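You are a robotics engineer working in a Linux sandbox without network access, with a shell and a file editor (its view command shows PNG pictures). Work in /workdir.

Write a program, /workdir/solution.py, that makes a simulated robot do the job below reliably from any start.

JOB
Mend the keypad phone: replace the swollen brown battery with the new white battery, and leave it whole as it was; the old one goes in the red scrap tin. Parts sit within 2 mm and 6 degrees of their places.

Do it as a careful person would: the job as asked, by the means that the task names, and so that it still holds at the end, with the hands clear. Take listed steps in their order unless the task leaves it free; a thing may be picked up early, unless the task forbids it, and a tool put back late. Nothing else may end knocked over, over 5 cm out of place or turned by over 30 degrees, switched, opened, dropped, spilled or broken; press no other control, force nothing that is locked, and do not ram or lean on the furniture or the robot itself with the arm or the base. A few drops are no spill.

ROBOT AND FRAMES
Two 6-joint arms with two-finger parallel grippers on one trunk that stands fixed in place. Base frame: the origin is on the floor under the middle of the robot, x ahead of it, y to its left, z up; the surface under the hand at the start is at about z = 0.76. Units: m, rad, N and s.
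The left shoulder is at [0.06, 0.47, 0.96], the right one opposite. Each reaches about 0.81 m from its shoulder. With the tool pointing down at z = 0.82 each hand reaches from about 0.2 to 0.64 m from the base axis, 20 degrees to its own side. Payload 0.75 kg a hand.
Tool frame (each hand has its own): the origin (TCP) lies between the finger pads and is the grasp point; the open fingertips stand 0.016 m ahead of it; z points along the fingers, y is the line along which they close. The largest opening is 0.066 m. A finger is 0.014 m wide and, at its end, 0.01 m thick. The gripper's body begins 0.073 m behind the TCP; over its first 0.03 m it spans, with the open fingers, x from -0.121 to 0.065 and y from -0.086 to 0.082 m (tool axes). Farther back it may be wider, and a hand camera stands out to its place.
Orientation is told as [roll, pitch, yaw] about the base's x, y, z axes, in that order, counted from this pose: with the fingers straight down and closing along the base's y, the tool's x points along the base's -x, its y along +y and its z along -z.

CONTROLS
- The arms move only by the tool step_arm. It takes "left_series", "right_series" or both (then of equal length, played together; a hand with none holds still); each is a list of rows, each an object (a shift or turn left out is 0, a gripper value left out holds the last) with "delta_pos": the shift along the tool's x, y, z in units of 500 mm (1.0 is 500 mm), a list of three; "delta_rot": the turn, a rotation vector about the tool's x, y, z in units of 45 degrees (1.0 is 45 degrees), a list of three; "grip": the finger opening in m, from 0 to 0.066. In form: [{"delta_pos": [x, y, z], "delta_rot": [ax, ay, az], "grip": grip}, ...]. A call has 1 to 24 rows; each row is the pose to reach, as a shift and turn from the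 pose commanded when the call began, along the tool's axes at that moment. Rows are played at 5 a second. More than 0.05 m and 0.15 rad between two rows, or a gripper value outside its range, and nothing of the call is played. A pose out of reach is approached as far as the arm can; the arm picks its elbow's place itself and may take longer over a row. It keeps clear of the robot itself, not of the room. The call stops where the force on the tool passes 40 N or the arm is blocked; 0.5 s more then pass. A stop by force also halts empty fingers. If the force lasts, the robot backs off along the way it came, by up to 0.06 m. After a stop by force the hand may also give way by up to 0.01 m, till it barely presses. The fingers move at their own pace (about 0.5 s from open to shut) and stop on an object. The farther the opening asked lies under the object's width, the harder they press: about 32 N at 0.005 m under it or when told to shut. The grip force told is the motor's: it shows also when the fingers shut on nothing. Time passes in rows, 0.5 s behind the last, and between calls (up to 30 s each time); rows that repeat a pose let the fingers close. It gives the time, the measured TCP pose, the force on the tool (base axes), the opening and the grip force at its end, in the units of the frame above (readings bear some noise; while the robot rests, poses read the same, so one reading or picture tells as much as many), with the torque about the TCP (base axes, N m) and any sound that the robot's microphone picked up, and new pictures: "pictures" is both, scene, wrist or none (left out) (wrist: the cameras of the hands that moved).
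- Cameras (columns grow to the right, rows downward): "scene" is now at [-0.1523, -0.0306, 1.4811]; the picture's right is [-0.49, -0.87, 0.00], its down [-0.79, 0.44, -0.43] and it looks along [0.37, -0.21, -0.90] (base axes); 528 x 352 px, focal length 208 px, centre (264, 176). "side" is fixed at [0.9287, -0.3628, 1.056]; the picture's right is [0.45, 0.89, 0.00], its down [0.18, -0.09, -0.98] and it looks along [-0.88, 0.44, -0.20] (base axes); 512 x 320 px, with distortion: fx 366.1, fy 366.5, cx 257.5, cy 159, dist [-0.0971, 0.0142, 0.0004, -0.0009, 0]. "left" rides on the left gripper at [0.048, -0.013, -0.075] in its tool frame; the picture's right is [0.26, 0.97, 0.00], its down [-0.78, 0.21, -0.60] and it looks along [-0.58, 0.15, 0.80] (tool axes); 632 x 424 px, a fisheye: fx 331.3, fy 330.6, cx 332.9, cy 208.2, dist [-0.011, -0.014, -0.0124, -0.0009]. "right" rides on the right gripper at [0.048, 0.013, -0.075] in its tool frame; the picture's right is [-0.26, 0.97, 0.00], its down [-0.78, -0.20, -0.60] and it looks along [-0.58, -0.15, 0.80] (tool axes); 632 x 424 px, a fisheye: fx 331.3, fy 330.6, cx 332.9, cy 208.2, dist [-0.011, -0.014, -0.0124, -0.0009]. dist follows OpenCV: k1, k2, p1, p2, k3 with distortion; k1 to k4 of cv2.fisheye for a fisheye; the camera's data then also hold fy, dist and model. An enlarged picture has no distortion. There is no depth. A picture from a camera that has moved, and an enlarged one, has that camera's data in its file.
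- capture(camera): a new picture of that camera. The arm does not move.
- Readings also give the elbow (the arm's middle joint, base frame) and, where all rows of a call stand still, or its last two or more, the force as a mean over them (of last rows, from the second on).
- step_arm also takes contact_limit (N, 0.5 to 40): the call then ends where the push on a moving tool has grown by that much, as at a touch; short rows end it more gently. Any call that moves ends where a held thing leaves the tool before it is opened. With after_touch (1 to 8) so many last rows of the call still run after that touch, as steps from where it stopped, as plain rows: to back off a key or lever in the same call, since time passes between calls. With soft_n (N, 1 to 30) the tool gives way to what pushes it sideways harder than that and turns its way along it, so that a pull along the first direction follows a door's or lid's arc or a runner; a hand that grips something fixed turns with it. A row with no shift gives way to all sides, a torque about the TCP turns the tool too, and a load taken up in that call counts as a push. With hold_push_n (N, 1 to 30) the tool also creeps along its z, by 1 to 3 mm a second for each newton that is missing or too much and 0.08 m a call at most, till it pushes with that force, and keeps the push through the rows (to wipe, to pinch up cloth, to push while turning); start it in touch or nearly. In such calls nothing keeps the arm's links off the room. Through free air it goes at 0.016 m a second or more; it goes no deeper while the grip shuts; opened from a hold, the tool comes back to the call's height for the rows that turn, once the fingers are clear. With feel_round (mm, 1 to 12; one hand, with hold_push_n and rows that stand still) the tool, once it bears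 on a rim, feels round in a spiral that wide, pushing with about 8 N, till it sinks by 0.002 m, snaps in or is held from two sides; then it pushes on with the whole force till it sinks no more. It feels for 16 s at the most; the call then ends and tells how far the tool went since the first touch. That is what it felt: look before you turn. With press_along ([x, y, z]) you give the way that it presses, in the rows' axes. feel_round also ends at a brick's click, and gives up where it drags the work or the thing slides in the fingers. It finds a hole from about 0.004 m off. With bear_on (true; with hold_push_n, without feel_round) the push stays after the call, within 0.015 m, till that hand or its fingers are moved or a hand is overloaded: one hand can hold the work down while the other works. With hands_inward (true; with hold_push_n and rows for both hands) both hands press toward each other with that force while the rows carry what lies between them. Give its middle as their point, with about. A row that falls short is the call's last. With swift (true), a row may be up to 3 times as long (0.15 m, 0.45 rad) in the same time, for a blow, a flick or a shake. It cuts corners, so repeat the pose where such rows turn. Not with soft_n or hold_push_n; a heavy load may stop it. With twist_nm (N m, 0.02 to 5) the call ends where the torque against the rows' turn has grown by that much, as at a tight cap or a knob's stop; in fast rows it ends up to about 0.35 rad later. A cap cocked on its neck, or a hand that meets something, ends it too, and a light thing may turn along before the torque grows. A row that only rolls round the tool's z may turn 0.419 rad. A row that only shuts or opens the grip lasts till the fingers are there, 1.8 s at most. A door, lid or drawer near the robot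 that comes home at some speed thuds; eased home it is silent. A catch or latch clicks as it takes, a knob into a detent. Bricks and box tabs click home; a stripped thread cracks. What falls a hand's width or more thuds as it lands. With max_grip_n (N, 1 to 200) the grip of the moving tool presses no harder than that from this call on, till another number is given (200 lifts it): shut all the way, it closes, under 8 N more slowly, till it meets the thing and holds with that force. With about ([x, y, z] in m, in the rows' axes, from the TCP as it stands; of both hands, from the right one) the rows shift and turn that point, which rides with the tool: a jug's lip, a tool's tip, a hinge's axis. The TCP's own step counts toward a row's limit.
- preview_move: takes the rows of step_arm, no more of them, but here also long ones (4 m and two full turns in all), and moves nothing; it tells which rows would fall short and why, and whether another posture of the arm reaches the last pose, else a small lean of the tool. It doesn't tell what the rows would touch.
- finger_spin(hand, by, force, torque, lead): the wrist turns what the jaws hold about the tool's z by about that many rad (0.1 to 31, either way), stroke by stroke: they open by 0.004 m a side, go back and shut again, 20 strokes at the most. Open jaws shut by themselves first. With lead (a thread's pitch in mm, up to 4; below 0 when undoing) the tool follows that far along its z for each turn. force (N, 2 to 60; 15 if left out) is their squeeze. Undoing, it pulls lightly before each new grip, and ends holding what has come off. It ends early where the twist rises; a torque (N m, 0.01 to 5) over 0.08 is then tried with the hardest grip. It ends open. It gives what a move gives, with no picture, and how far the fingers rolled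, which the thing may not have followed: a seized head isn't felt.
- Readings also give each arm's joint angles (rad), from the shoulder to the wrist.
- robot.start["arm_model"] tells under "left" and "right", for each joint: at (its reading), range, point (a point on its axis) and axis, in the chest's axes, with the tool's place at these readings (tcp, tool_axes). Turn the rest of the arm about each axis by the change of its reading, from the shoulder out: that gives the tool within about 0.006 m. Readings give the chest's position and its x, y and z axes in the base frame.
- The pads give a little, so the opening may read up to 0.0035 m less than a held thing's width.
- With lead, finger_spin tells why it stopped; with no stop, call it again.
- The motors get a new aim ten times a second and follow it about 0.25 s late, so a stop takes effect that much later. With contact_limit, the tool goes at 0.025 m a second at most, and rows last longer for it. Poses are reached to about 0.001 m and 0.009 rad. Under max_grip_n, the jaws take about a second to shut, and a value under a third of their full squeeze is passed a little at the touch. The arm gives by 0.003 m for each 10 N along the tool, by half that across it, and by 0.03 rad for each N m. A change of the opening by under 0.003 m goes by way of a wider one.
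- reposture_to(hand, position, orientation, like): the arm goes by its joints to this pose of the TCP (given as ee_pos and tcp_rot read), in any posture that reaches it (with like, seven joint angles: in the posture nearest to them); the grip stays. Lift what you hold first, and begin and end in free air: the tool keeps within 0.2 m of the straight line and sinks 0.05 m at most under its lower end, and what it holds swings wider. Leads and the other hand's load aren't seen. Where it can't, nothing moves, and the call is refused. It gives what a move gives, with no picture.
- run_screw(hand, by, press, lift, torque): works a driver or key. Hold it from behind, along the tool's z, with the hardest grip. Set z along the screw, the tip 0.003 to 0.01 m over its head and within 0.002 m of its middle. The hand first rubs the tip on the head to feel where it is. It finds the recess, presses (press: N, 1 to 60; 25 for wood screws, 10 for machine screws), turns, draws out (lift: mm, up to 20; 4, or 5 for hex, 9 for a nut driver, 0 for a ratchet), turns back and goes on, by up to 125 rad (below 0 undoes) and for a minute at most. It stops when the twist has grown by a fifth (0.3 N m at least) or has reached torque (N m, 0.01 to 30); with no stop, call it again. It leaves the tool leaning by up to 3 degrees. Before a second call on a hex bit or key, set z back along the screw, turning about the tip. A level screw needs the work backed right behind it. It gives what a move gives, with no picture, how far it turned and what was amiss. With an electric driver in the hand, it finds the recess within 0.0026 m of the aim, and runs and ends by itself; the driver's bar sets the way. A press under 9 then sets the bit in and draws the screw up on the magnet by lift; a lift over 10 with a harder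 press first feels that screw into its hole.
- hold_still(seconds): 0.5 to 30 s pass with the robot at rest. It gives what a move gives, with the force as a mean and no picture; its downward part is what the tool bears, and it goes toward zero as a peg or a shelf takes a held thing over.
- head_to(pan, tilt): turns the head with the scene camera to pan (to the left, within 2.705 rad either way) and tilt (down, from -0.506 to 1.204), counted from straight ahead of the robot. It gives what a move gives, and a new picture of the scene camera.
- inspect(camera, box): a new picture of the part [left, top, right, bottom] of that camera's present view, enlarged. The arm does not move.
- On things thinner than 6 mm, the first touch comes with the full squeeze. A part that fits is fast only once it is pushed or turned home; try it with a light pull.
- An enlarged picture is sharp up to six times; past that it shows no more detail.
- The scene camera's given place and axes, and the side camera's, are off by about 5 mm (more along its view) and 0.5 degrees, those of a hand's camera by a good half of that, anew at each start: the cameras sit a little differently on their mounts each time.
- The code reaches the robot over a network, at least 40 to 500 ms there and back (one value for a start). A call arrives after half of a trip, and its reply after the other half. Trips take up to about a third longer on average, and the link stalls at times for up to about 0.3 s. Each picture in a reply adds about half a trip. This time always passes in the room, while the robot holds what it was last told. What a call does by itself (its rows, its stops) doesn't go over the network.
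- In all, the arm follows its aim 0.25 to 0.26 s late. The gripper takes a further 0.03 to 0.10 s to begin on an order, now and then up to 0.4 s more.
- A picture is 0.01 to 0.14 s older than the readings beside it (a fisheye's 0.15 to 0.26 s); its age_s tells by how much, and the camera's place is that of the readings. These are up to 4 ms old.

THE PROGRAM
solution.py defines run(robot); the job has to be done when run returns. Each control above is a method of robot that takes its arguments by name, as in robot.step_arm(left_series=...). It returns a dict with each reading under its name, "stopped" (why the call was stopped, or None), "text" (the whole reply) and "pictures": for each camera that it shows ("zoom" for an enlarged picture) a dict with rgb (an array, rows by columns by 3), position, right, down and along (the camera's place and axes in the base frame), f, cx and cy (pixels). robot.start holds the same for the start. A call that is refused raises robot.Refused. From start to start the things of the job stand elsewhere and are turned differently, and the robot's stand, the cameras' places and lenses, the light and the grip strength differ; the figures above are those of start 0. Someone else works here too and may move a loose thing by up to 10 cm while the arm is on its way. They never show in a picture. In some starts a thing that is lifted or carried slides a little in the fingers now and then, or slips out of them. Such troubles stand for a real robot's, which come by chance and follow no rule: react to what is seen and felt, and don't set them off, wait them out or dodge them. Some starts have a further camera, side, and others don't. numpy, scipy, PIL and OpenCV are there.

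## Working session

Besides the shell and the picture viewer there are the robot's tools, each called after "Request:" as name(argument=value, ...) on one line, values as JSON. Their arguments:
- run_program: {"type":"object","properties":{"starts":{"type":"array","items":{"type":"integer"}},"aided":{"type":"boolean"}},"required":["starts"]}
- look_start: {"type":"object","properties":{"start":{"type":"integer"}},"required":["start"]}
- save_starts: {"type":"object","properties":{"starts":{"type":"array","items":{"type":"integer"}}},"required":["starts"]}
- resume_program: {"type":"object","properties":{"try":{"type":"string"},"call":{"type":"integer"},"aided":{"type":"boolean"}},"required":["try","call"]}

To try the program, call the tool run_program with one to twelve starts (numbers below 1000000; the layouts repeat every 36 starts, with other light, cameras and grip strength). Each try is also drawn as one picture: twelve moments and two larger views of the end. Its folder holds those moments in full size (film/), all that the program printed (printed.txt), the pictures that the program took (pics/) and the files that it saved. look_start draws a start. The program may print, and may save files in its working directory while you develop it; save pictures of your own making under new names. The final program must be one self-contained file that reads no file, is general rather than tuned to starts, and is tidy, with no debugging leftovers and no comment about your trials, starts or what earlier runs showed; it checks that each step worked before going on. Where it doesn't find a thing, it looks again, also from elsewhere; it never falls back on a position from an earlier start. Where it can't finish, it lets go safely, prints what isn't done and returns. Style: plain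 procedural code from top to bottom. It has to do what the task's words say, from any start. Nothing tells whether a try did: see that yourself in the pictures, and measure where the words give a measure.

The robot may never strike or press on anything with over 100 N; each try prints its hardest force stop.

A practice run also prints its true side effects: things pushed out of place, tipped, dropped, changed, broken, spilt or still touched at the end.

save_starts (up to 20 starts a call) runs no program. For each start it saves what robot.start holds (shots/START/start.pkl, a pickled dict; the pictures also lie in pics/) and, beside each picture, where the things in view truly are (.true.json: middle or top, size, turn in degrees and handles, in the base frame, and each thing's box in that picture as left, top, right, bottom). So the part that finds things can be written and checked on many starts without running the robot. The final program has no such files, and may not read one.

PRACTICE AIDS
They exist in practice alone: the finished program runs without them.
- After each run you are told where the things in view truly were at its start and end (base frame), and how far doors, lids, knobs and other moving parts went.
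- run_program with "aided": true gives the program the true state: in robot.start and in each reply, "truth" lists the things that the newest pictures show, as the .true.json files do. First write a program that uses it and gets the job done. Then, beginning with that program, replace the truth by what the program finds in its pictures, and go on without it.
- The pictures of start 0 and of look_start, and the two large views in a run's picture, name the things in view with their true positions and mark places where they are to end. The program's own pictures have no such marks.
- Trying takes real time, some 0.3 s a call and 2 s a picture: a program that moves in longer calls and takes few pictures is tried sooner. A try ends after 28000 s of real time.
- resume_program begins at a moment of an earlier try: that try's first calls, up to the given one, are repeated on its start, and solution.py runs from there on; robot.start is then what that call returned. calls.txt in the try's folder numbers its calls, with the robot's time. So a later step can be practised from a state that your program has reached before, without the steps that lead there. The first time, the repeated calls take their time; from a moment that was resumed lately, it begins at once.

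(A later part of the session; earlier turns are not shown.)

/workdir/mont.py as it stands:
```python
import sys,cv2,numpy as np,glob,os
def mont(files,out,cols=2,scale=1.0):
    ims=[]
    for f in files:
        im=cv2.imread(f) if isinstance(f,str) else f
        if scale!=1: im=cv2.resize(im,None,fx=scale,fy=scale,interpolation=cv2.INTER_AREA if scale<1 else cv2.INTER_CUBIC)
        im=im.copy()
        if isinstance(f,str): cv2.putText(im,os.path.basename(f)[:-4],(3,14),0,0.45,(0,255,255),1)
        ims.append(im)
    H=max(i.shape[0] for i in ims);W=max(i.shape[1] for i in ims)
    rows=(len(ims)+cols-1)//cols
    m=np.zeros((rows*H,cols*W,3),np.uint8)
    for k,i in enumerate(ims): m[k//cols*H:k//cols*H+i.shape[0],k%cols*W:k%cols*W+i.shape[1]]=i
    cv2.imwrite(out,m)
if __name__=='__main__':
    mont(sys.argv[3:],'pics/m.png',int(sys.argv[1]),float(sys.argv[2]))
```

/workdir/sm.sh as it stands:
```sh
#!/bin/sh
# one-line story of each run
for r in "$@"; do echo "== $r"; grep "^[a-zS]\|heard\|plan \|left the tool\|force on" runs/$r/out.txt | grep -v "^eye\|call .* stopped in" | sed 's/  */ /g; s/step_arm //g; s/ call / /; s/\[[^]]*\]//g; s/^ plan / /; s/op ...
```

Request:
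run_program(starts=[50,69,72,73,74,75,76,77,78,79,80,81], aided=true)

```text
start 50: the program ran to its end; ended at 1205 s after 518 calls; force stops 1, the hardest at 47 N; side effects: none; picture: runs/048_start50/film.png
truly, at the start (base frame, m): black keypad phone middle [0.5, -0.062, 0.768], turned -130.0 degrees; new white battery middle [0.539, 0.12, 0.765], turned 15.0 degrees; teal battery cover middle [0.486, -0.05, 0.772], turned -130.0 degrees; tin top [0.463, -0.217, 0.764], turned -129.0 degrees; battery rest middle [0.558, 0.051, 0.766], turned -134.0 degrees; red scrap tin middle [0.463, -0.217, 0.774], turned -129.0 degrees; soldering iron power button middle [0.573, -0.382, 0.796], slid to -0.0 (shut 0.0, open 0.002); power bank button middle [0.615, -0.324, 0.779], slid to -0.0 (shut 0.0, open 0.002); cordless soldering iron middle [0.621, -0.429, 0.786], turned -45.0 degrees; soldering iron rest middle [0.607, -0.416, 0.774], turned -45.0 degrees
truly, at the end (base frame, m): black keypad phone middle [0.505, -0.063, 0.768], turned -128.0 degrees; new white battery middle [0.49, -0.05, 0.77], turned -128.0 degrees; teal battery cover middle [0.491, -0.051, 0.773], turned -128.0 degrees; swollen brown battery middle [0.476, -0.256, 0.767], turned 167.0 degrees; tin top [0.47, -0.271, 0.764], turned -103.0 degrees; red scrap tin middle [0.47, -0.271, 0.774], turned -103.0 degrees; soldering iron power button middle [0.573, -0.382, 0.796], slid to -0.0 (shut 0.0, open 0.002); cordless soldering iron middle [0.621, -0.429, 0.786], turned -45.0 degrees; power bank button middle [0.615, -0.324, 0.779], slid to -0.0 (shut 0.0, open 0.002); soldering iron rest middle [0.607, -0.416, 0.774], turned -45.0 degrees; wireless power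 bank middle [0.69, -0.364, 0.769], turned -135.0 degrees
truly, parts that move: soldering iron power button slides from 0 (shut) to 2 (open) mm: -0 at the start, -0 to -0 on the way, -0 at the end; power bank button slides from 0 (shut) to 2 (open) mm: -0 at the start, -0 to -0 on the way, -0 at the end; charger power button slides from 0 (shut) to 2 (open) mm: -0 at the start, -0 to -0 on the way, -0 at the end; charger lid turns from 0 (shut) to 105 (open) degrees: -0 at the start, -0 to -0 on the way, -0 at the end; hot plate dial turns from -50 (shut) to 50 (open) degrees: -50 at the start, -50 to -50 on the way, -50 at the end
Setback: practice drop
Setback: the right arm stopped short: stopped in row 9 (right hand): the force on the tool passed its limit at 47 N (the readings are from after the stop); the commanded pose is now the measured one
Setback: practice drop
Setback: the fingers do not get down to the cover
Setback: the fingers do not get down to the cover
Setback: the fingers do not get down to the cover
Setback: the fingers do not get down to the cover
Setback: the cover lies otherwise than it seemed
Setback: the fingers do not get down to the cover
Setback: practice drop
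Setback: the cover is not where it was
Not done: leaving the phone closed and in its place, making sure that the old battery is still in the tin

start 69: the program ran to its end; ended at 650 s after 301 calls; force stops 0; side effects: none; picture: runs/048_start69/film.png
truly, at the start (base frame, m): black keypad phone middle [0.463, -0.058, 0.768], turned -140.0 degrees; new white battery middle [0.492, 0.078, 0.763], turned 145.0 degrees; teal battery cover middle [0.451, -0.044, 0.772], turned -140.0 degrees; tin top [0.407, -0.167, 0.764], turned -115.0 degrees; red scrap tin middle [0.407, -0.167, 0.774], turned -115.0 degrees; soldering iron power button middle [0.573, -0.382, 0.796], slid to -0.0 (shut 0.0, open 0.002); power bank button middle [0.615, -0.324, 0.779], slid to -0.0 (shut 0.0, open 0.002); battery rest middle [0.569, 0.027, 0.766], turned -110.0 degrees; charging board middle [0.665, -0.184, 0.763], turned -131.0 degrees; cordless soldering iron middle [0.621, -0.429, 0.786], turned -45.0 degrees; soldering iron rest middle [0.607, -0.416, 0.774], turned -45.0 degrees; wireless power bank middle [0.69, -0.364, 0.769], turned -135.0 degrees
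truly, at the end (base frame, m): black keypad phone middle [0.453, -0.044, 0.768], turned -151.0 degrees; new white battery middle [0.443, -0.027, 0.77], turned -151.0 degrees; teal battery cover middle [0.445, -0.028, 0.772], turned -151.0 degrees; swollen brown battery middle [0.409, -0.169, 0.767], turned -25.0 degrees; tin top [0.407, -0.167, 0.764], turned -115.0 degrees; red scrap tin middle [0.407, -0.167, 0.774], turned -115.0 degrees; soldering iron power button middle [0.573, -0.382, 0.796], slid to -0.0 (shut 0.0, open 0.002); cordless soldering iron middle [0.621, -0.429, 0.786], turned -45.0 degrees; power bank button middle [0.615, -0.324, 0.779], slid to -0.0 (shut 0.0, open 0.002); soldering iron rest middle [0.607, -0.416, 0.774], turned -45.0 degrees; wireless power bank middle [0.69, -0.364, 0.769], turned -135.0 degrees
truly, parts that move: soldering iron power button slides from 0 (shut) to 2 (open) mm: -0 at the start, -0 to -0 on the way, -0 at the end; power bank button slides from 0 (shut) to 2 (open) mm: -0 at the start, -0 to -0 on the way, -0 at the end; charger lid turns from 0 (shut) to 105 (open) degrees: -0 at the start, -0 to -0 on the way, -0 at the end; hot plate dial turns from -50 (shut) to 50 (open) degrees: -50 at the start, -50 to -50 on the way, -50 at the end; charger power button slides from 0 (shut) to 2 (open) mm: -0 at the start, -0 to -0 on the way, -0 at the end
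Setback: practice drop
Setback: practice drop
Setback: practice drop
Setback: the fingers do not get down to the new battery
Setback: the fingers do not get down to the new battery
The phone is mended.

start 72: the program ran to its end; ended at 548 s after 220 calls; force stops 0; side effects: none; picture: runs/048_start72/film.png
truly, at the start (base frame, m): black keypad phone middle [0.432, -0.051, 0.768], turned -119.0 degrees; new white battery middle [0.302, -0.066, 0.763], turned 111.0 degrees; teal battery cover middle [0.415, -0.042, 0.772], turned -119.0 degrees; tin top [0.342, -0.183, 0.764], turned -106.0 degrees; battery rest middle [0.295, 0.046, 0.766], turned -96.0 degrees; red scrap tin middle [0.342, -0.183, 0.774], turned -106.0 degrees; soldering iron power button middle [0.625, -0.215, 0.796], slid to -0.0 (shut 0.0, open 0.002); cordless soldering iron middle [0.692, -0.215, 0.786], turned 0.0 degrees; power bank button middle [0.614, -0.145, 0.779], slid to -0.0 (shut 0.0, open 0.002); soldering iron rest middle [0.674, -0.215, 0.774], turned 0.0 degrees; charging board middle [0.55, -0.01, 0.763], turned -86.0 degrees; wireless power bank middle [0.695, -0.12, 0.769], turned -90.0 degrees
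truly, at the end (base frame, m): black keypad phone middle [0.433, -0.047, 0.768], turned -120.0 degrees; new white battery middle [0.416, -0.037, 0.77], turned -120.0 degrees; teal battery cover middle [0.417, -0.038, 0.772], turned -119.0 degrees; swollen brown battery middle [0.36, -0.19, 0.767], turned -9.0 degrees; tin top [0.342, -0.183, 0.764], turned -106.0 degrees; red scrap tin middle [0.342, -0.183, 0.774], turned -106.0 degrees; red opened phone middle [0.535, 0.32, 0.764], turned -90.0 degrees; battery rest middle [0.295, 0.046, 0.766], turned -96.0 degrees; soldering iron power button middle [0.625, -0.215, 0.796], slid to -0.0 (shut 0.0, open 0.002); power bank button middle [0.614, -0.145, 0.779], slid to -0.0 (shut 0.0, open 0.002); cordless soldering iron middle [0.692, -0.215, 0.786], turned 0.0 degrees; hot plate power button middle [0.693, 0.298, 0.791], slid to -0.0 (shut 0.0, open 0.002); gold back cover middle [0.68, 0.405, 0.763], turned -4.0 degrees
truly, parts that move: soldering iron power button slides from 0 (shut) to 2 (open) mm: -0 at the start, -0 to -0 on the way, -0 at the end; power bank button slides from 0 (shut) to 2 (open) mm: -0 at the start, -0 to -0 on the way, -0 at the end; hot plate power button slides from 0 (shut) to 2 (open) mm: -0 at the start, -0 to -0 on the way, -0 at the end; charger power button slides from 0 (shut) to 2 (open) mm: -0 at the start, -0 to -0 on the way, -0 at the end; charger lid turns from 0 (shut) to 105 (open) degrees: -0 at the start, -0 to -0 on the way, -0 at the end; hot plate dial turns from -50 (shut) to 50 (open) degrees: -50 at the start, -50 to -50 on the way, -50 at the end
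Setback: practice drop
Setback: practice drop
Setback: the right arm stopped short: stopped in row 18 (right hand): the held thing left the tool; the commanded pose is now the measured one
The phone is mended.

start 73: the program ran to its end; ended at 806 s after 350 calls; force stops 0; side effects: none; picture: runs/048_start73/film.png
truly, at the start (base frame, m): black keypad phone middle [0.436, 0.109, 0.768], turned -104.0 degrees; new white battery middle [0.313, -0.134, 0.763], turned 70.0 degrees; teal battery cover middle [0.418, 0.114, 0.772], turned -104.0 degrees; tin top [0.468, -0.162, 0.764], turned -121.0 degrees; red scrap tin middle [0.468, -0.162, 0.774], turned -121.0 degrees; battery rest middle [0.484, -0.001, 0.766], turned -107.0 degrees; red opened phone middle [0.585, 0.27, 0.764], turned -90.0 degrees; charging board middle [0.6, -0.06, 0.763], turned -86.0 degrees
truly, at the end (base frame, m): black keypad phone middle [0.44, 0.104, 0.768], turned -103.0 degrees; new white battery middle [0.42, 0.108, 0.77], turned -104.0 degrees; teal battery cover middle [0.422, 0.108, 0.772], turned -103.0 degrees; swollen brown battery middle [0.467, -0.158, 0.767], turned -32.0 degrees; tin top [0.47, -0.156, 0.764], turned -121.0 degrees; red scrap tin middle [0.47, -0.156, 0.774], turned -121.0 degrees; red opened phone middle [0.585, 0.27, 0.764], turned -90.0 degrees; soldering iron power button middle [0.675, -0.265, 0.796], slid to -0.0 (shut 0.0, open 0.002); power bank button middle [0.664, -0.195, 0.779], slid to -0.0 (shut 0.0, open 0.002)
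truly, parts that move: soldering iron power button slides from 0 (shut) to 2 (open) mm: -0 at the start, -0 to -0 on the way, -0 at the end; power bank button slides from 0 (shut) to 2 (open) mm: -0 at the start, -0 to -0 on the way, -0 at the end; hot plate dial turns from -50 (shut) to 50 (open) degrees: -50 at the start, -50 to -50 on the way, -50 at the end; charger power button slides from 0 (shut) to 2 (open) mm: -0 at the start, -0 to -0 on the way, -0 at the end; charger lid turns from 0 (shut) to 105 (open) degrees: -0 at the start, -0 to -0 on the way, -0 at the end
Setback: practice drop
Setback: practice drop
Setback: the fingers do not get down to the cover
Setback: the fingers do not get down to the cover
Setback: practice drop
The phone is mended.

start 74: the program ran to its end; ended at 879 s after 373 calls; force stops 0; side effects: none; picture: runs/048_start74/film.png
truly, at the start (base frame, m): black keypad phone middle [0.403, -0.037, 0.768], turned -81.0 degrees; new white battery middle [0.415, 0.163, 0.763], turned 50.0 degrees; teal battery cover middle [0.385, -0.04, 0.772], turned -81.0 degrees; tin top [0.338, -0.184, 0.764], turned -101.0 degrees; battery rest middle [0.31, 0.079, 0.766], turned -105.0 degrees; red scrap tin middle [0.338, -0.184, 0.774], turned -101.0 degrees; charging board middle [0.55, -0.01, 0.763], turned -86.0 degrees; red opened phone middle [0.535, 0.32, 0.764], turned -90.0 degrees; power bank button middle [0.614, -0.145, 0.779], slid to -0.0 (shut 0.0, open 0.002); soldering iron power button middle [0.625, -0.215, 0.796], slid to -0.0 (shut 0.0, open 0.002); hot plate dial middle [0.685, 0.172, 0.788], turned to -50.0 degrees (shut -50.0, open 50.0); charger power button middle [0.677, -0.032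, 0.785], slid to -0.0 (shut 0.0, open 0.002); cordless soldering iron middle [0.692, -0.215, 0.786], turned 0.0 degrees
truly, at the end (base frame, m): black keypad phone middle [0.402, -0.035, 0.768], turned -84.0 degrees; new white battery middle [0.382, -0.037, 0.77], turned -84.0 degrees; teal battery cover middle [0.384, -0.037, 0.772], turned -84.0 degrees; swollen brown battery middle [0.345, -0.181, 0.767], turned -170.0 degrees; tin top [0.346, -0.18, 0.764], turned -101.0 degrees; red scrap tin middle [0.346, -0.18, 0.774], turned -101.0 degrees; red opened phone middle [0.535, 0.32, 0.764], turned -90.0 degrees; battery rest middle [0.31, 0.079, 0.766], turned -105.0 degrees; soldering iron power button middle [0.625, -0.215, 0.796], slid to -0.0 (shut 0.0, open 0.002); power bank button middle [0.614, -0.145, 0.779], slid to -0.0 (shut 0.0, open 0.002); cordless soldering iron middle [0.692, -0.215, 0.786], turned 0.0 degrees; hot plate power button middle [0.693, 0.298, 0.791], slid to -0.0 (shut 0.0, open 0.002); gold back cover middle [0.68, 0.405, 0.763], turned -4.0 degrees
truly, parts that move: power bank button slides from 0 (shut) to 2 (open) mm: -0 at the start, -0 to -0 on the way, -0 at the end; soldering iron power button slides from 0 (shut) to 2 (open) mm: -0 at the start, -0 to -0 on the way, -0 at the end; hot plate dial turns from -50 (shut) to 50 (open) degrees: -50 at the start, -50 to -50 on the way, -50 at the end; charger power button slides from 0 (shut) to 2 (open) mm: -0 at the start, -0 to -0 on the way, -0 at the end; hot plate power button slides from 0 (shut) to 2 (open) mm: -0 at the start, -0 to -0 on the way, -0 at the end; charger lid turns from 0 (shut) to 105 (open) degrees: -0 at the start, -0 to -0 on the way, -0 at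 the end
Setback: practice drop
Setback: practice drop
Setback: practice drop
The phone is mended.

start 75: the program ran to its end; ended at 775 s after 348 calls; force stops 0; side effects: none; picture: runs/048_start75/film.png
truly, at the start (base frame, m): black keypad phone middle [0.476, -0.069, 0.768], turned -125.0 degrees; new white battery middle [0.531, 0.109, 0.765], turned -51.0 degrees; teal battery cover middle [0.461, -0.058, 0.772], turned -125.0 degrees; tin top [0.384, -0.135, 0.764], turned 55.0 degrees; red scrap tin middle [0.384, -0.135, 0.774], turned 55.0 degrees; battery rest middle [0.557, 0.046, 0.766], turned -111.0 degrees; power bank button middle [0.614, -0.325, 0.779], slid to -0.0 (shut 0.0, open 0.002); cordless soldering iron middle [0.62, -0.43, 0.786], turned -45.0 degrees; charging board middle [0.665, -0.184, 0.763], turned -131.0 degrees; soldering iron rest middle [0.607, -0.416, 0.774], turned -45.0 degrees; wireless power bank middle [0.689, -0.364, 0.769], turned -135.0 degrees; charger power button middle [0.739, -0.289, 0.785], slid to -0.0 (shut 0.0, open 0.002)
truly, at the end (base frame, m): black keypad phone middle [0.479, -0.06, 0.768], turned -127.0 degrees; new white battery middle [0.463, -0.049, 0.77], turned -127.0 degrees; teal battery cover middle [0.464, -0.049, 0.772], turned -128.0 degrees; swollen brown battery middle [0.385, -0.132, 0.767], turned -13.0 degrees; tin top [0.384, -0.135, 0.764], turned 55.0 degrees; red scrap tin middle [0.384, -0.135, 0.774], turned 55.0 degrees; soldering iron power button middle [0.573, -0.382, 0.796], slid to -0.0 (shut 0.0, open 0.002); cordless soldering iron middle [0.62, -0.43, 0.786], turned -45.0 degrees; power bank button middle [0.614, -0.325, 0.779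], slid to -0.0 (shut 0.0, open 0.002); soldering iron rest middle [0.607, -0.416, 0.774], turned -45.0 degrees; wireless power bank middle [0.689, -0.364, 0.769], turned -135.0 degrees
truly, parts that move: power bank button slides from 0 (shut) to 2 (open) mm: -0 at the start, -0 to -0 on the way, -0 at the end; charger power button slides from 0 (shut) to 2 (open) mm: -0 at the start, -0 to -0 on the way, -0 at the end; soldering iron power button slides from 0 (shut) to 2 (open) mm: -0 at the start, -0 to -0 on the way, -0 at the end; charger lid turns from 0 (shut) to 105 (open) degrees: -0 at the start, -0 to -0 on the way, -0 at the end; hot plate dial turns from -50 (shut) to 50 (open) degrees: -50 at the start, -50 to -50 on the way, -50 at the end
Setback: practice drop
Setback: practice drop
Setback: the right arm stopped short: stopped in row 10 (right hand): the held thing left the tool; the commanded pose is now the measured one
Setback: practice drop
The phone is mended.

start 76: the program ran to its end; ended at 800 s after 342 calls; force stops 0; side effects: none; picture: runs/048_start76/film.png
truly, at the start (base frame, m): black keypad phone middle [0.426, -0.034, 0.768], turned -89.0 degrees; new white battery middle [0.38, 0.137, 0.766], turned -16.0 degrees; teal battery cover middle [0.408, -0.035, 0.772], turned -89.0 degrees; tin top [0.393, -0.138, 0.764], turned -97.0 degrees; red scrap tin middle [0.393, -0.138, 0.774], turned -97.0 degrees; battery rest middle [0.438, 0.132, 0.766], turned -75.0 degrees; power bank button middle [0.664, -0.095, 0.779], slid to -0.0 (shut 0.0, open 0.002); cordless soldering iron middle [0.742, -0.165, 0.786], turned 0.0 degrees; charging board middle [0.6, 0.04, 0.763], turned -86.0 degrees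; soldering iron rest middle [0.724, -0.165, 0.774], turned 0.0 degrees
truly, at the end (base frame, m): black keypad phone middle [0.419, -0.037, 0.768], turned -84.0 degrees; new white battery middle [0.4, -0.039, 0.77], turned -84.0 degrees; teal battery cover middle [0.401, -0.039, 0.772], turned -84.0 degrees; swollen brown battery middle [0.39, -0.141, 0.767], turned -7.0 degrees; tin top [0.39, -0.137, 0.764], turned -97.0 degrees; red scrap tin middle [0.39, -0.137, 0.774], turned -97.0 degrees; battery rest middle [0.438, 0.132, 0.766], turned -75.0 degrees; red opened phone middle [0.585, 0.37, 0.764], turned -90.0 degrees
truly, parts that move: power bank button slides from 0 (shut) to 2 (open) mm: -0 at the start, -0 to -0 on the way, -0 at the end; charger power button slides from 0 (shut) to 2 (open) mm: -0 at the start, -0 to -0 on the way, -0 at the end; charger lid turns from 0 (shut) to 105 (open) degrees: -0 at the start, -0 to -0 on the way, -0 at the end; hot plate dial turns from -50 (shut) to 50 (open) degrees: -50 at the start, -50 to -50 on the way, -50 at the end; soldering iron power button slides from 0 (shut) to 2 (open) mm: -0 at the start, -0 to -0 on the way, -0 at the end
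Setback: practice drop
Setback: practice drop
Setback: practice drop
The phone is mended.

start 77: the program ran to its end; ended at 672 s after 202 calls; force stops 0; side effects: none; picture: runs/048_start77/film.png
truly, at the start (base frame, m): black keypad phone middle [0.424, -0.063, 0.768], turned -96.0 degrees; new white battery middle [0.473, 0.147, 0.763], turned -133.0 degrees; teal battery cover middle [0.406, -0.061, 0.772], turned -96.0 degrees; tin top [0.477, -0.191, 0.764], turned -106.0 degrees; battery rest middle [0.551, -0.015, 0.766], turned -96.0 degrees; red scrap tin middle [0.477, -0.191, 0.774], turned -106.0 degrees; charging board middle [0.65, -0.01, 0.763], turned -86.0 degrees; red opened phone middle [0.635, 0.32, 0.764], turned -90.0 degrees; hot plate dial middle [0.785, 0.172, 0.788], turned to -50.0 degrees (shut -50.0, open 50.0)
truly, at the end (base frame, m): black keypad phone middle [0.38, -0.063, 0.768], turned -117.0 degrees; new white battery middle [0.473, 0.147, 0.763], turned -133.0 degrees; teal battery cover middle [0.336, -0.134, 0.764], turned -136.0 degrees; swollen brown battery middle [0.437, -0.139, 0.791], turned -150.0 degrees; tin top [0.477, -0.191, 0.764], turned -106.0 degrees; red scrap tin middle [0.477, -0.191, 0.774], turned -106.0 degrees; red opened phone middle [0.635, 0.32, 0.764], turned -90.0 degrees
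truly, parts that move: hot plate dial turns from -50 (shut) to 50 (open) degrees: -50 at the start, -50 to -50 on the way, -50 at the end; power bank button slides from 0 (shut) to 2 (open) mm: -0 at the start, -0 to -0 on the way, -0 at the end; soldering iron power button slides from 0 (shut) to 2 (open) mm: -0 at the start, -0 to -0 on the way, -0 at the end; charger power button slides from 0 (shut) to 2 (open) mm: -0 at the start, -0 to -0 on the way, -0 at the end; charger lid turns from 0 (shut) to 105 (open) degrees: -0 at the start, -0 to -0 on the way, -0 at the end
Setback: the right arm stopped short: stopped in row 11 (right hand): the held thing left the tool; the commanded pose is now the measured one
Setback: the old battery lies otherwise than it seemed
Setback: the old battery lies otherwise than it seemed
Setback: the old battery is not where it was
Setback: the old battery lies otherwise than it seemed
Setback: the old battery is not where it was
Setback: the old battery lies otherwise than it seemed
Setback: the old battery is not where it was
Setback: the old battery is not where it was
Setback: the old battery is not where it was
Setback: the old battery lies otherwise than it seemed
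Setback: the old battery lies otherwise than it seemed
Setback: the old battery lies otherwise than it seemed
Setback: the old battery lies otherwise than it seemed
Setback: the old battery is not where it was
Setback: the old battery is not where it was
Not done: putting the old battery in the tin, fitting the new battery, leaving the phone closed and in its place, making sure that the old battery is still in the tin

start 78: the program ran to its end; ended at 856 s after 351 calls; force stops 0; side effects: none; picture: runs/048_start78/film.png
truly, at the start (base frame, m): black keypad phone middle [0.365, -0.085, 0.768], turned -86.0 degrees; new white battery middle [0.382, 0.06, 0.766], turned -96.0 degrees; teal battery cover middle [0.346, -0.087, 0.772], turned -86.0 degrees; tin top [0.357, -0.183, 0.764], turned -86.0 degrees; battery rest middle [0.333, 0.084, 0.766], turned -86.0 degrees; red scrap tin middle [0.357, -0.183, 0.774], turned -86.0 degrees; charging board middle [0.6, -0.01, 0.763], turned -86.0 degrees; red opened phone middle [0.585, 0.32, 0.764], turned -90.0 degrees; soldering iron power button middle [0.675, -0.215, 0.796], slid to -0.0 (shut 0.0, open 0.002)
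truly, at the end (base frame, m): black keypad phone middle [0.368, -0.083, 0.768], turned -87.0 degrees; new white battery middle [0.348, -0.084, 0.77], turned -87.0 degrees; teal battery cover middle [0.35, -0.084, 0.772], turned -87.0 degrees; swollen brown battery middle [0.357, -0.18, 0.767], turned -177.0 degrees; tin top [0.359, -0.182, 0.764], turned -86.0 degrees; red scrap tin middle [0.359, -0.182, 0.774], turned -86.0 degrees; battery rest middle [0.333, 0.084, 0.766], turned -86.0 degrees; red opened phone middle [0.585, 0.32, 0.764], turned -90.0 degrees; soldering iron power button middle [0.675, -0.215, 0.796], slid to -0.0 (shut 0.0, open 0.002)
truly, parts that move: soldering iron power button slides from 0 (shut) to 2 (open) mm: -0 at the start, -0 to -0 on the way, -0 at the end; power bank button slides from 0 (shut) to 2 (open) mm: -0 at the start, -0 to -0 on the way, -0 at the end; charger power button slides from 0 (shut) to 2 (open) mm: -0 at the start, -0 to -0 on the way, -0 at the end; charger lid turns from 0 (shut) to 105 (open) degrees: -0 at the start, -0 to -0 on the way, -0 at the end; hot plate dial turns from -50 (shut) to 50 (open) degrees: -50 at the start, -50 to -50 on the way, -50 at the end; hot plate power button slides from 0 (shut) to 2 (open) mm: -0 at the start, -0 to -0 on the way, -0 at the end
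Setback: practice drop
Setback: the cover lies otherwise than it seemed
Setback: practice drop
Setback: practice drop
Setback: the fingers do not get down to the old battery
Setback: the fingers do not get down to the old battery
The phone is mended.

start 79: the program ran to its end; ended at 569 s after 245 calls; force stops 0; side effects: none; picture: runs/048_start79/film.png
truly, at the start (base frame, m): black keypad phone middle [0.409, 0.026, 0.768], turned -45.0 degrees; new white battery middle [0.433, 0.109, 0.767], turned 3.0 degrees; teal battery cover middle [0.396, 0.013, 0.772], turned -45.0 degrees; tin top [0.463, -0.116, 0.764], turned -86.0 degrees; red scrap tin middle [0.463, -0.116, 0.774], turned -86.0 degrees; battery rest middle [0.451, 0.151, 0.766], turned -76.0 degrees; charging board middle [0.6, 0.04, 0.763], turned -86.0 degrees; power bank button middle [0.664, -0.095, 0.779], slid to -0.0 (shut 0.0, open 0.002); soldering iron power button middle [0.675, -0.165, 0.796], slid to -0.0 (shut 0.0, open 0.002); cordless soldering iron middle [0.742, -0.165, 0.786], turned 0.0 degrees
truly, at the end (base frame, m): black keypad phone middle [0.41, 0.02, 0.768], turned -45.0 degrees; new white battery middle [0.396, 0.006, 0.77], turned -44.0 degrees; teal battery cover middle [0.397, 0.007, 0.772], turned -45.0 degrees; swollen brown battery middle [0.442, -0.108, 0.767], turned -4.0 degrees; tin top [0.463, -0.116, 0.764], turned -86.0 degrees; battery rest middle [0.451, 0.151, 0.766], turned -77.0 degrees; red opened phone middle [0.585, 0.37, 0.764], turned -90.0 degrees; red scrap tin middle [0.463, -0.116, 0.774], turned -86.0 degrees
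truly, parts that move: power bank button slides from 0 (shut) to 2 (open) mm: -0 at the start, -0 to -0 on the way, -0 at the end; soldering iron power button slides from 0 (shut) to 2 (open) mm: -0 at the start, -0 to -0 on the way, -0 at the end; charger power button slides from 0 (shut) to 2 (open) mm: -0 at the start, -0 to -0 on the way, -0 at the end; hot plate dial turns from -50 (shut) to 50 (open) degrees: -50 at the start, -50 to -50 on the way, -50 at the end; charger lid turns from 0 (shut) to 105 (open) degrees: -0 at the start, -0 to -0 on the way, -0 at the end
Setback: practice drop
Setback: practice drop
Setback: the cover is not where it was
Setback: practice drop
The phone is mended.

start 80: the program ran to its end; ended at 572 s after 243 calls; force stops 0; side effects: none; picture: runs/048_start80/film.png
truly, at the start (base frame, m): black keypad phone middle [0.35, -0.011, 0.768], turned -118.0 degrees; new white battery middle [0.491, 0.028, 0.763], turned -53.0 degrees; teal battery cover middle [0.333, -0.003, 0.772], turned -118.0 degrees; tin top [0.395, -0.135, 0.764], turned -100.0 degrees; red scrap tin middle [0.395, -0.135, 0.774], turned -100.0 degrees; battery rest middle [0.431, 0.143, 0.766], turned -61.0 degrees; soldering iron power button middle [0.675, -0.165, 0.796], slid to -0.0 (shut 0.0, open 0.002); power bank button middle [0.664, -0.095, 0.779], slid to -0.0 (shut 0.0, open 0.002); cordless soldering iron middle [0.742, -0.165, 0.786], turned 0.0 degrees
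truly, at the end (base frame, m): black keypad phone middle [0.348, -0.003, 0.768], turned -123.0 degrees; new white battery middle [0.331, 0.009, 0.77], turned -123.0 degrees; teal battery cover middle [0.332, 0.008, 0.772], turned -123.0 degrees; swollen brown battery middle [0.396, -0.131, 0.767], turned -167.0 degrees; tin top [0.395, -0.135, 0.764], turned -100.0 degrees; red scrap tin middle [0.395, -0.135, 0.774], turned -100.0 degrees; battery rest middle [0.431, 0.143, 0.766], turned -61.0 degrees; red opened phone middle [0.585, 0.37, 0.764], turned -90.0 degrees
truly, parts that move: soldering iron power button slides from 0 (shut) to 2 (open) mm: -0 at the start, -0 to -0 on the way, -0 at the end; power bank button slides from 0 (shut) to 2 (open) mm: -0 at the start, -0 to -0 on the way, -0 at the end; charger power button slides from 0 (shut) to 2 (open) mm: -0 at the start, -0 to -0 on the way, -0 at the end; charger lid turns from 0 (shut) to 105 (open) degrees: -0 at the start, -0 to -0 on the way, -0 at the end; hot plate dial turns from -50 (shut) to 50 (open) degrees: -50 at the start, -50 to -50 on the way, -50 at the end
Setback: practice drop
Setback: practice drop
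Setback: practice drop
The phone is mended.

start 81: the program ran to its end; ended at 412 s after 179 calls; force stops 0; side effects: none; picture: runs/048_start81/film.png
truly, at the start (base frame, m): black keypad phone middle [0.393, -0.058, 0.768], turned -101.0 degrees; new white battery middle [0.433, 0.087, 0.766], turned -147.0 degrees; teal battery cover middle [0.375, -0.055, 0.772], turned -101.0 degrees; tin top [0.327, -0.176, 0.764], turned -77.0 degrees; battery rest middle [0.395, 0.058, 0.766], turned -62.0 degrees; red scrap tin middle [0.327, -0.176, 0.774], turned -77.0 degrees; charging board middle [0.55, -0.01, 0.763], turned -86.0 degrees; red opened phone middle [0.535, 0.32, 0.764], turned -90.0 degrees; soldering iron power button middle [0.625, -0.215, 0.796], slid to -0.0 (shut 0.0, open 0.002); power bank button middle [0.614, -0.145, 0.779], slid to -0.0 (shut 0.0, open 0.002); hot plate dial middle [0.685, 0.172, 0.788], turned to -50.0 degrees (shut -50.0, open 50.0)
truly, at the end (base frame, m): black keypad phone middle [0.393, -0.058, 0.768], turned -101.0 degrees; new white battery middle [0.374, -0.055, 0.77], turned -101.0 degrees; teal battery cover middle [0.374, -0.054, 0.772], turned -102.0 degrees; swollen brown battery middle [0.326, -0.172, 0.767], turned 171.0 degrees; tin top [0.328, -0.174, 0.764], turned -77.0 degrees; red scrap tin middle [0.328, -0.174, 0.774], turned -77.0 degrees; red opened phone middle [0.535, 0.32, 0.764], turned -90.0 degrees; battery rest middle [0.399, 0.055, 0.766], turned -58.0 degrees; soldering iron power button middle [0.625, -0.215, 0.796], slid to -0.0 (shut 0.0, open 0.002); power bank button middle [0.614, -0.145, 0.779], slid to -0.0 (shut 0.0, open 0.002); cordless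 soldering iron middle [0.692, -0.215, 0.786], turned 0.0 degrees; hot plate power button middle [0.693, 0.298, 0.791], slid to -0.0 (shut 0.0, open 0.002); gold back cover middle [0.68, 0.405, 0.763], turned -4.0 degrees
truly, parts that move: soldering iron power button slides from 0 (shut) to 2 (open) mm: -0 at the start, -0 to -0 on the way, -0 at the end; power bank button slides from 0 (shut) to 2 (open) mm: -0 at the start, -0 to -0 on the way, -0 at the end; hot plate dial turns from -50 (shut) to 50 (open) degrees: -50 at the start, -50 to -50 on the way, -50 at the end; hot plate power button slides from 0 (shut) to 2 (open) mm: -0 at the start, -0 to -0 on the way, -0 at the end; charger power button slides from 0 (shut) to 2 (open) mm: -0 at the start, -0 to -0 on the way, -0 at the end; charger lid turns from 0 (shut) to 105 (open) degrees: -0 at the start, -0 to -0 on the way, -0 at the end
Setback: the cover is not where it was
The phone is mended.
```

```bash
cd /workdir; ./sm.sh 048_start50 048_start77; grep -v "spy TIN\|spy EMPTY\|spy WITH\|truth [bnt]" runs/048_start77/out.txt | awk '/scrap_old_battery call/{n++} n>=1 && n<=7' | cut -c1-170
```

```text
== 048_start50
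OPEN 0; opening 100 shift 2.434 ; 23 pop;OPEN 25; opening 0.369 shift 100; 48 snap; 51 pop;OPEN 64;SCRAP 69; old stop 2.358 Rn+0.45  direct 2.07 Rn+0.45;SCRAP 90;FIT 96; new stop 2.126 Ln+0.30  direct 205.20 LF-0.30;letgo new 0.386;SETBACK practice drop;FIT 111; new stop 1.902 Ln+0.45  direct 204.68 Ln+0.30;FIT 134; new stop 0.549 Rn-0.00  direct 0.54 Rn+0.45;SETBACK the Rarm stopped short: stopped in row 9 (Rhand): the force on the tool passed its;FIT 173; new stop 0.718 Rn-0.00  direct 0.46 Rn+0.45;FIT 206;CLOSE 215; cover stop 0.872 Rn+0.15  direct 0.56 Rn+0.45;letgo cover 0.549;SETBACK practice drop;CLOSE 236; cover stop 3.29 Rn+0.15 ;SETBACK the fingers do not get down to the cover;CLOSE 252; cover stop 3.425 Rn+0.15 ;SETBACK the fingers do not get down to the cover;CLOSE 267; drag LF+0.30  ;CLOSE 282; cover stop 3.549 RF-0.15 ;SETBACK the fingers do not get down to the cover;CLOSE 300; drag LF+0.30  ;CLOSE 315; cover stop 3.597 LF+0.45 ;SETBACK the fingers do not get down to the cover;CLOSE 332; drag LF+0.15  ;CLOSE 347; cover stop 3.864 Rn+0.45 ;SETBACK the cover lies otherwise than it seemed;CLOSE 354; cover stop 3.904 RF-0.00 ;SETBACK the fingers do not get down to the cover;CLOSE 369; drag LF+0.30  ;CLOSE 384; cover stop 4.0 LF+0.45 ;CLOSE 411; cover stop 1.506 RF+0.30  direct 0.70 LF+0.45;letgo cover 0.302;SETBACK practice drop;CLOSE 431;
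== 048_start77
OPEN 0; opening 2.489 shift 0.497 ;OPEN 27; opening 0.367 shift 100; 54 pop;OPEN 66;SCRAP 73; old stop 1.158 Rn-0.15  direct 0.83 Rn-0.00;SETBACK the Rarm stopped short: stopped in row 11 (Rhand): the held thing Lthe tool; the c;SCRAP 87; old stop 2.553 Rn-0.15@-16  direct 2.99 Rn+0.30;SETBACK the old lies otherwise than it seemed;SCRAP 95; old stop 3.216 RF-0.15@16  direct 2.88 Rn-0.15;SETBACK the old lies otherwise than it seemed;SCRAP 102; old stop 2.985 RF-0.15@16  direct 2.75 Rn-0.45;SETBACK the old is not where it was;SCRAP 109; old stop 3.093 RF-0.15@16  direct 2.91 Rn-0.45;SETBACK the old lies otherwise than it seemed;SCRAP 116; old stop 3.153 RF-0.15@16  direct 3.36 RF+0.30;SETBACK the old is not where it was;SCRAP 123; old stop 2.934 Rn+0.15@16  direct 3.46 Rn+0.30;SETBACK the old lies otherwise than it seemed;SCRAP 131; old stop 3.37 RF-0.15@16  direct 3.52 Rn+0.30;SETBACK the old is not where it was;SCRAP 140; old stop 3.536 Rn+0.45@16  direct 3.60 RF+0.30;SETBACK the old is not where it was;SCRAP 148; old stop 3.638 RF-0.15@16  direct 3.71 RF-0.30;SETBACK the old is not where it was;SCRAP 155; old stop 4.053 RF-0.15@16  direct 3.77 Rn+0.30;SETBACK the old lies otherwise than it seemed;SCRAP 163; old stop 3.926 RF-0.15@16  direct 3.64 RF-0.00;SETBACK the old lies otherwise than it seemed;SCRAP 171; old stop 4.229 Rn-0.15@-16  direct 3.69 RF-0.30;SETBACK the old lies otherwise than it seemed;SCRAP 178; old stop 4.315 RF-0.15@16  direct 4.01 Rn-0.45;SETBACK the old lies otherwise than it seemed;SCRAP 185; old stop 4.419 RF-0.15@16  direct 4.09 Rn-0.15;SETBACK the old is not where it was;SCRAP 192; old stop 4.529 RF-0.15@16  direct 4.23 RF-0.00;SETBACK the old is not where it was;
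scrap_old_battery call 73
      truth swollen brown battery [0.362, -0.055, 0.77] -26.0 0
      truth red scrap tin [0.477, -0.191, 0.774] -16.0 0
   plan old battery stop 1.158 right n-0.15 [335.   30.   40.5] direct 0.83 right n-0.00
   seen 19 call 77 LOADED 0.933 d [-3.5   0.87 -0.94 -1.53  0.04 -0.93]
   seen 20 call 79 LOADED 0.835 d [ 0.72  0.14  0.03  0.16  0.03 -0.08]
   close right 0.028 [-0.81  0.91 -2.18 -0.09 -0.07  0.35]
   seen 21 call 81 LOADED 0.867 d [ 0.05 -0.51 -0.97  0.02  0.08 -0.03]
   close right 0.014 [ 0.09 -0.37 -0.27 -0.14 -0.02 -0.06]
   seen 22 call 83 LOADED 0.749 d [ 0.17  0.26  0.45 -0.14 -0.19 -0.  ]
   seen 23 call 83 LOADED 0.757 d [ 0.18  0.27  0.43 -0.22 -0.21 -0.01]
   close right 0 [-0.24  0.45  0.41  0.02  0.3  -0.15]
   seen 24 call 86 BATT 1.0 d [ 0.47 -0.06 -1.77  0.39 -1.02 -0.45]
   call 87 step_arm stopped in row 11 (right hand): the held thing left the tool; the commanded pose is now the measured one
SETBACK the right arm stopped short: stopped in row 11 (right hand): the held thing left the tool; the commanded pose is now the measured one
scrap_old_battery call 87
      truth swollen brown battery [0.437, -0.139, 0.791] -60.0 0
      truth red scrap tin [0.477, -0.191, 0.774] -16.0 0
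   spy OLD 0.02 0.75 [ 464.9  -149.35  -59.94]
   spy OLD 0.28 0.755 [ 464.98 -148.51  -60.  ]
   plan old battery stop 2.553 right n-0.15@-16 [350.  30.  30.] direct 2.99 right n+0.30
   spy OLD 0.035 passes over 0.566 [ 425.66 -143.27 -153.  ]
   spy OLD 0.035 0.699 [ 443.21 -162.9   -63.  ]
   seen 25 call 95 BATT 0.718 d [-12.96   2.54  11.19  17.35   3.96 178.96]
   seen 26 call 95 BATT 0.542 d [-13.86   3.76   2.22  -0.79   4.56 177.21]
   seen 27 call 95 BATT 0.618 d [-10.55   2.95   3.59   3.38  15.3    2.26]
SETBACK the old battery lies otherwise than it seemed
scrap_old_battery call 95
      truth swollen brown battery [0.437, -0.139, 0.791] -60.0 0
      truth red scrap tin [0.477, -0.191, 0.774] -16.0 0
   spy OLD 0.02 0.751 [ 465.51 -149.1   -60.41]
   spy OLD 0.28 0.755 [ 464.98 -148.51  -60.  ]
   plan old battery stop 3.216 right F-0.15@16 [ 365.   30. -105.] direct 2.88 right n-0.15
   spy OLD 0.035 0.517 [ 430.23 -127.11   30.15]
   seen 28 call 102 BATT 0.634 d [ -7.26   3.27  -7.29  -2.84  15.31 177.42]
   seen 29 call 102 BATT 0.5 d [   0.34   -4.35   -6.84   -1.64   31.   -163.2 ]
   seen 30 call 102 BATT 0.491 d [-13.43  -2.79 -10.55  36.5    7.67 173.56]
SETBACK the old battery lies otherwise than it seemed
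scrap_old_battery call 102
      truth swollen brown battery [0.437, -0.139, 0.791] -60.0 0
      truth red scrap tin [0.477, -0.191, 0.774] -16.0 0
   spy OLD 0.02 0.293 [ 447.44 -123.5   127.41]
   spy OLD 0.28 0.755 [ 464.98 -148.51  -60.  ]
   plan old battery stop 2.985 right F-0.15@16 [ 380.   30. -105.] direct 2.75 right n-0.45
   spy OLD 0.035 0.39 [ 430.94 -123.36   36.  ]
   seen 31 call 109 BATT 0.524 d [ 0.05  4.81  3.57  0.19  1.3  -7.39]
   seen 32 call 109 BATT 0.408 d [ 5.11  9.82 -2.52  8.4  -2.62 -4.99]
   seen 33 call 109 BATT 0.366 d [-12.16  14.34  -9.05   1.61   5.87  -8.79]
SETBACK the old battery is not where it was
scrap_old_battery call 109
      truth swollen brown battery [0.437, -0.139, 0.791] -60.0 0
      truth red scrap tin [0.477, -0.191, 0.774] -16.0 0
   spy OLD 0.02 0.753 [ 464.61 -148.98  -60.  ]
   spy OLD 0.28 passes over 0.695 [471.12 148.99 138.  ]
   spy OLD 0.28 0.753 [ 464.98 -148.51  -60.  ]
   plan old battery stop 3.093 right F-0.15@16 [ 365.   30. -105.] direct 2.91 right n-0.45
   spy OLD 0.035 0.393 [ 430.97 -124.02   36.  ]
   seen 34 call 116 BATT 0.655 d [ -7.18   5.7    3.69   1.48  -0.56 172.51]
   seen 35 call 116 BATT 0.415 d [ 5.89 10.7  -2.53  8.65 -2.07 -4.83]
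   seen 36 call 116 BATT 0.544 d [-10.02   1.8   -2.11  38.91  -5.79 164.26]
SETBACK the old battery lies otherwise than it seemed
scrap_old_battery call 116
      truth swollen brown battery [0.437, -0.139, 0.791] -60.0 0
      truth red scrap tin [0.477, -0.191, 0.774] -16.0 0
   spy OLD 0.02 0.296 [ 448.64 -127.41  154.52]
   spy OLD 0.28 0.756 [ 464.98 -148.51  -60.  ]
   plan old battery stop 3.153 right F-0.15@16 [ 365.   30. -105.] direct 3.36 right F+0.30
   spy OLD 0.035 0.513 [ 440.01 -150.04   39.  ]
   seen 37 call 123 BATT 0.525 d [-1.42 -2.9   3.38 -6.25 -9.66 -7.68]
   seen 38 call 123 BATT 0.6 d [  8.41   4.09 -20.22   5.07 -20.09 -10.17]
   seen 39 call 123 BATT 0.475 d [ -9.52  -1.47  -1.81 -10.87  -0.63  -2.07]
SETBACK the old battery is not where it was
scrap_old_battery call 123
      truth swollen brown battery [0.437, -0.139, 0.791] -60.0 0
      truth red scrap tin [0.477, -0.191, 0.774] -16.0 0
   spy OLD 0.02 0.754 [ 464.61 -148.98  -60.  ]
   spy OLD 0.28 0.755 [ 464.98 -148.51  -60.  ]
   plan old battery stop 2.934 right n+0.15@16 [ 335.   30. -150.] direct 3.46 right n+0.30
   spy OLD 0.035 0.532 [ 439.37 -138.83   42.  ]
   seen 40 call 131 BATT 0.732 d [ -8.14   6.81  -1.92   4.05  -8.07 166.45]
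   seen 41 call 131 BATT 0.637 d [ -1.45   5.09  -9.48  -7.91 -19.77 170.61]
   seen 42 call 131 BATT 0.794 d [-14.56   6.79  -9.27  30.32 -15.86 159.2 ]
SETBACK the old battery lies otherwise than it seemed
```

```bash
cd /workdir && python3 mont.py 3 0.7 runs/048_start77/seen024.jpg runs/048_start77/seen025.jpg runs/048_start77/seen028.jpg runs/048_start77/seen031.jpg runs/048_start77/seen037.jpg runs/048_start77/seen040.jpg; ls runs/048_start77 | grep -v seen0; ls runs/048_start50 | grep -v "seen[01]"
```

```text
calls.txt
film
film.png
log.pkl
moves.pkl
out.txt
pics
printed.txt
seen.pkl
solution.py
views.pkl
calls.txt
film
film.png
log.pkl
moves.pkl
out.txt
pics
printed.txt
seen.pkl
solution.py
views.pkl
```

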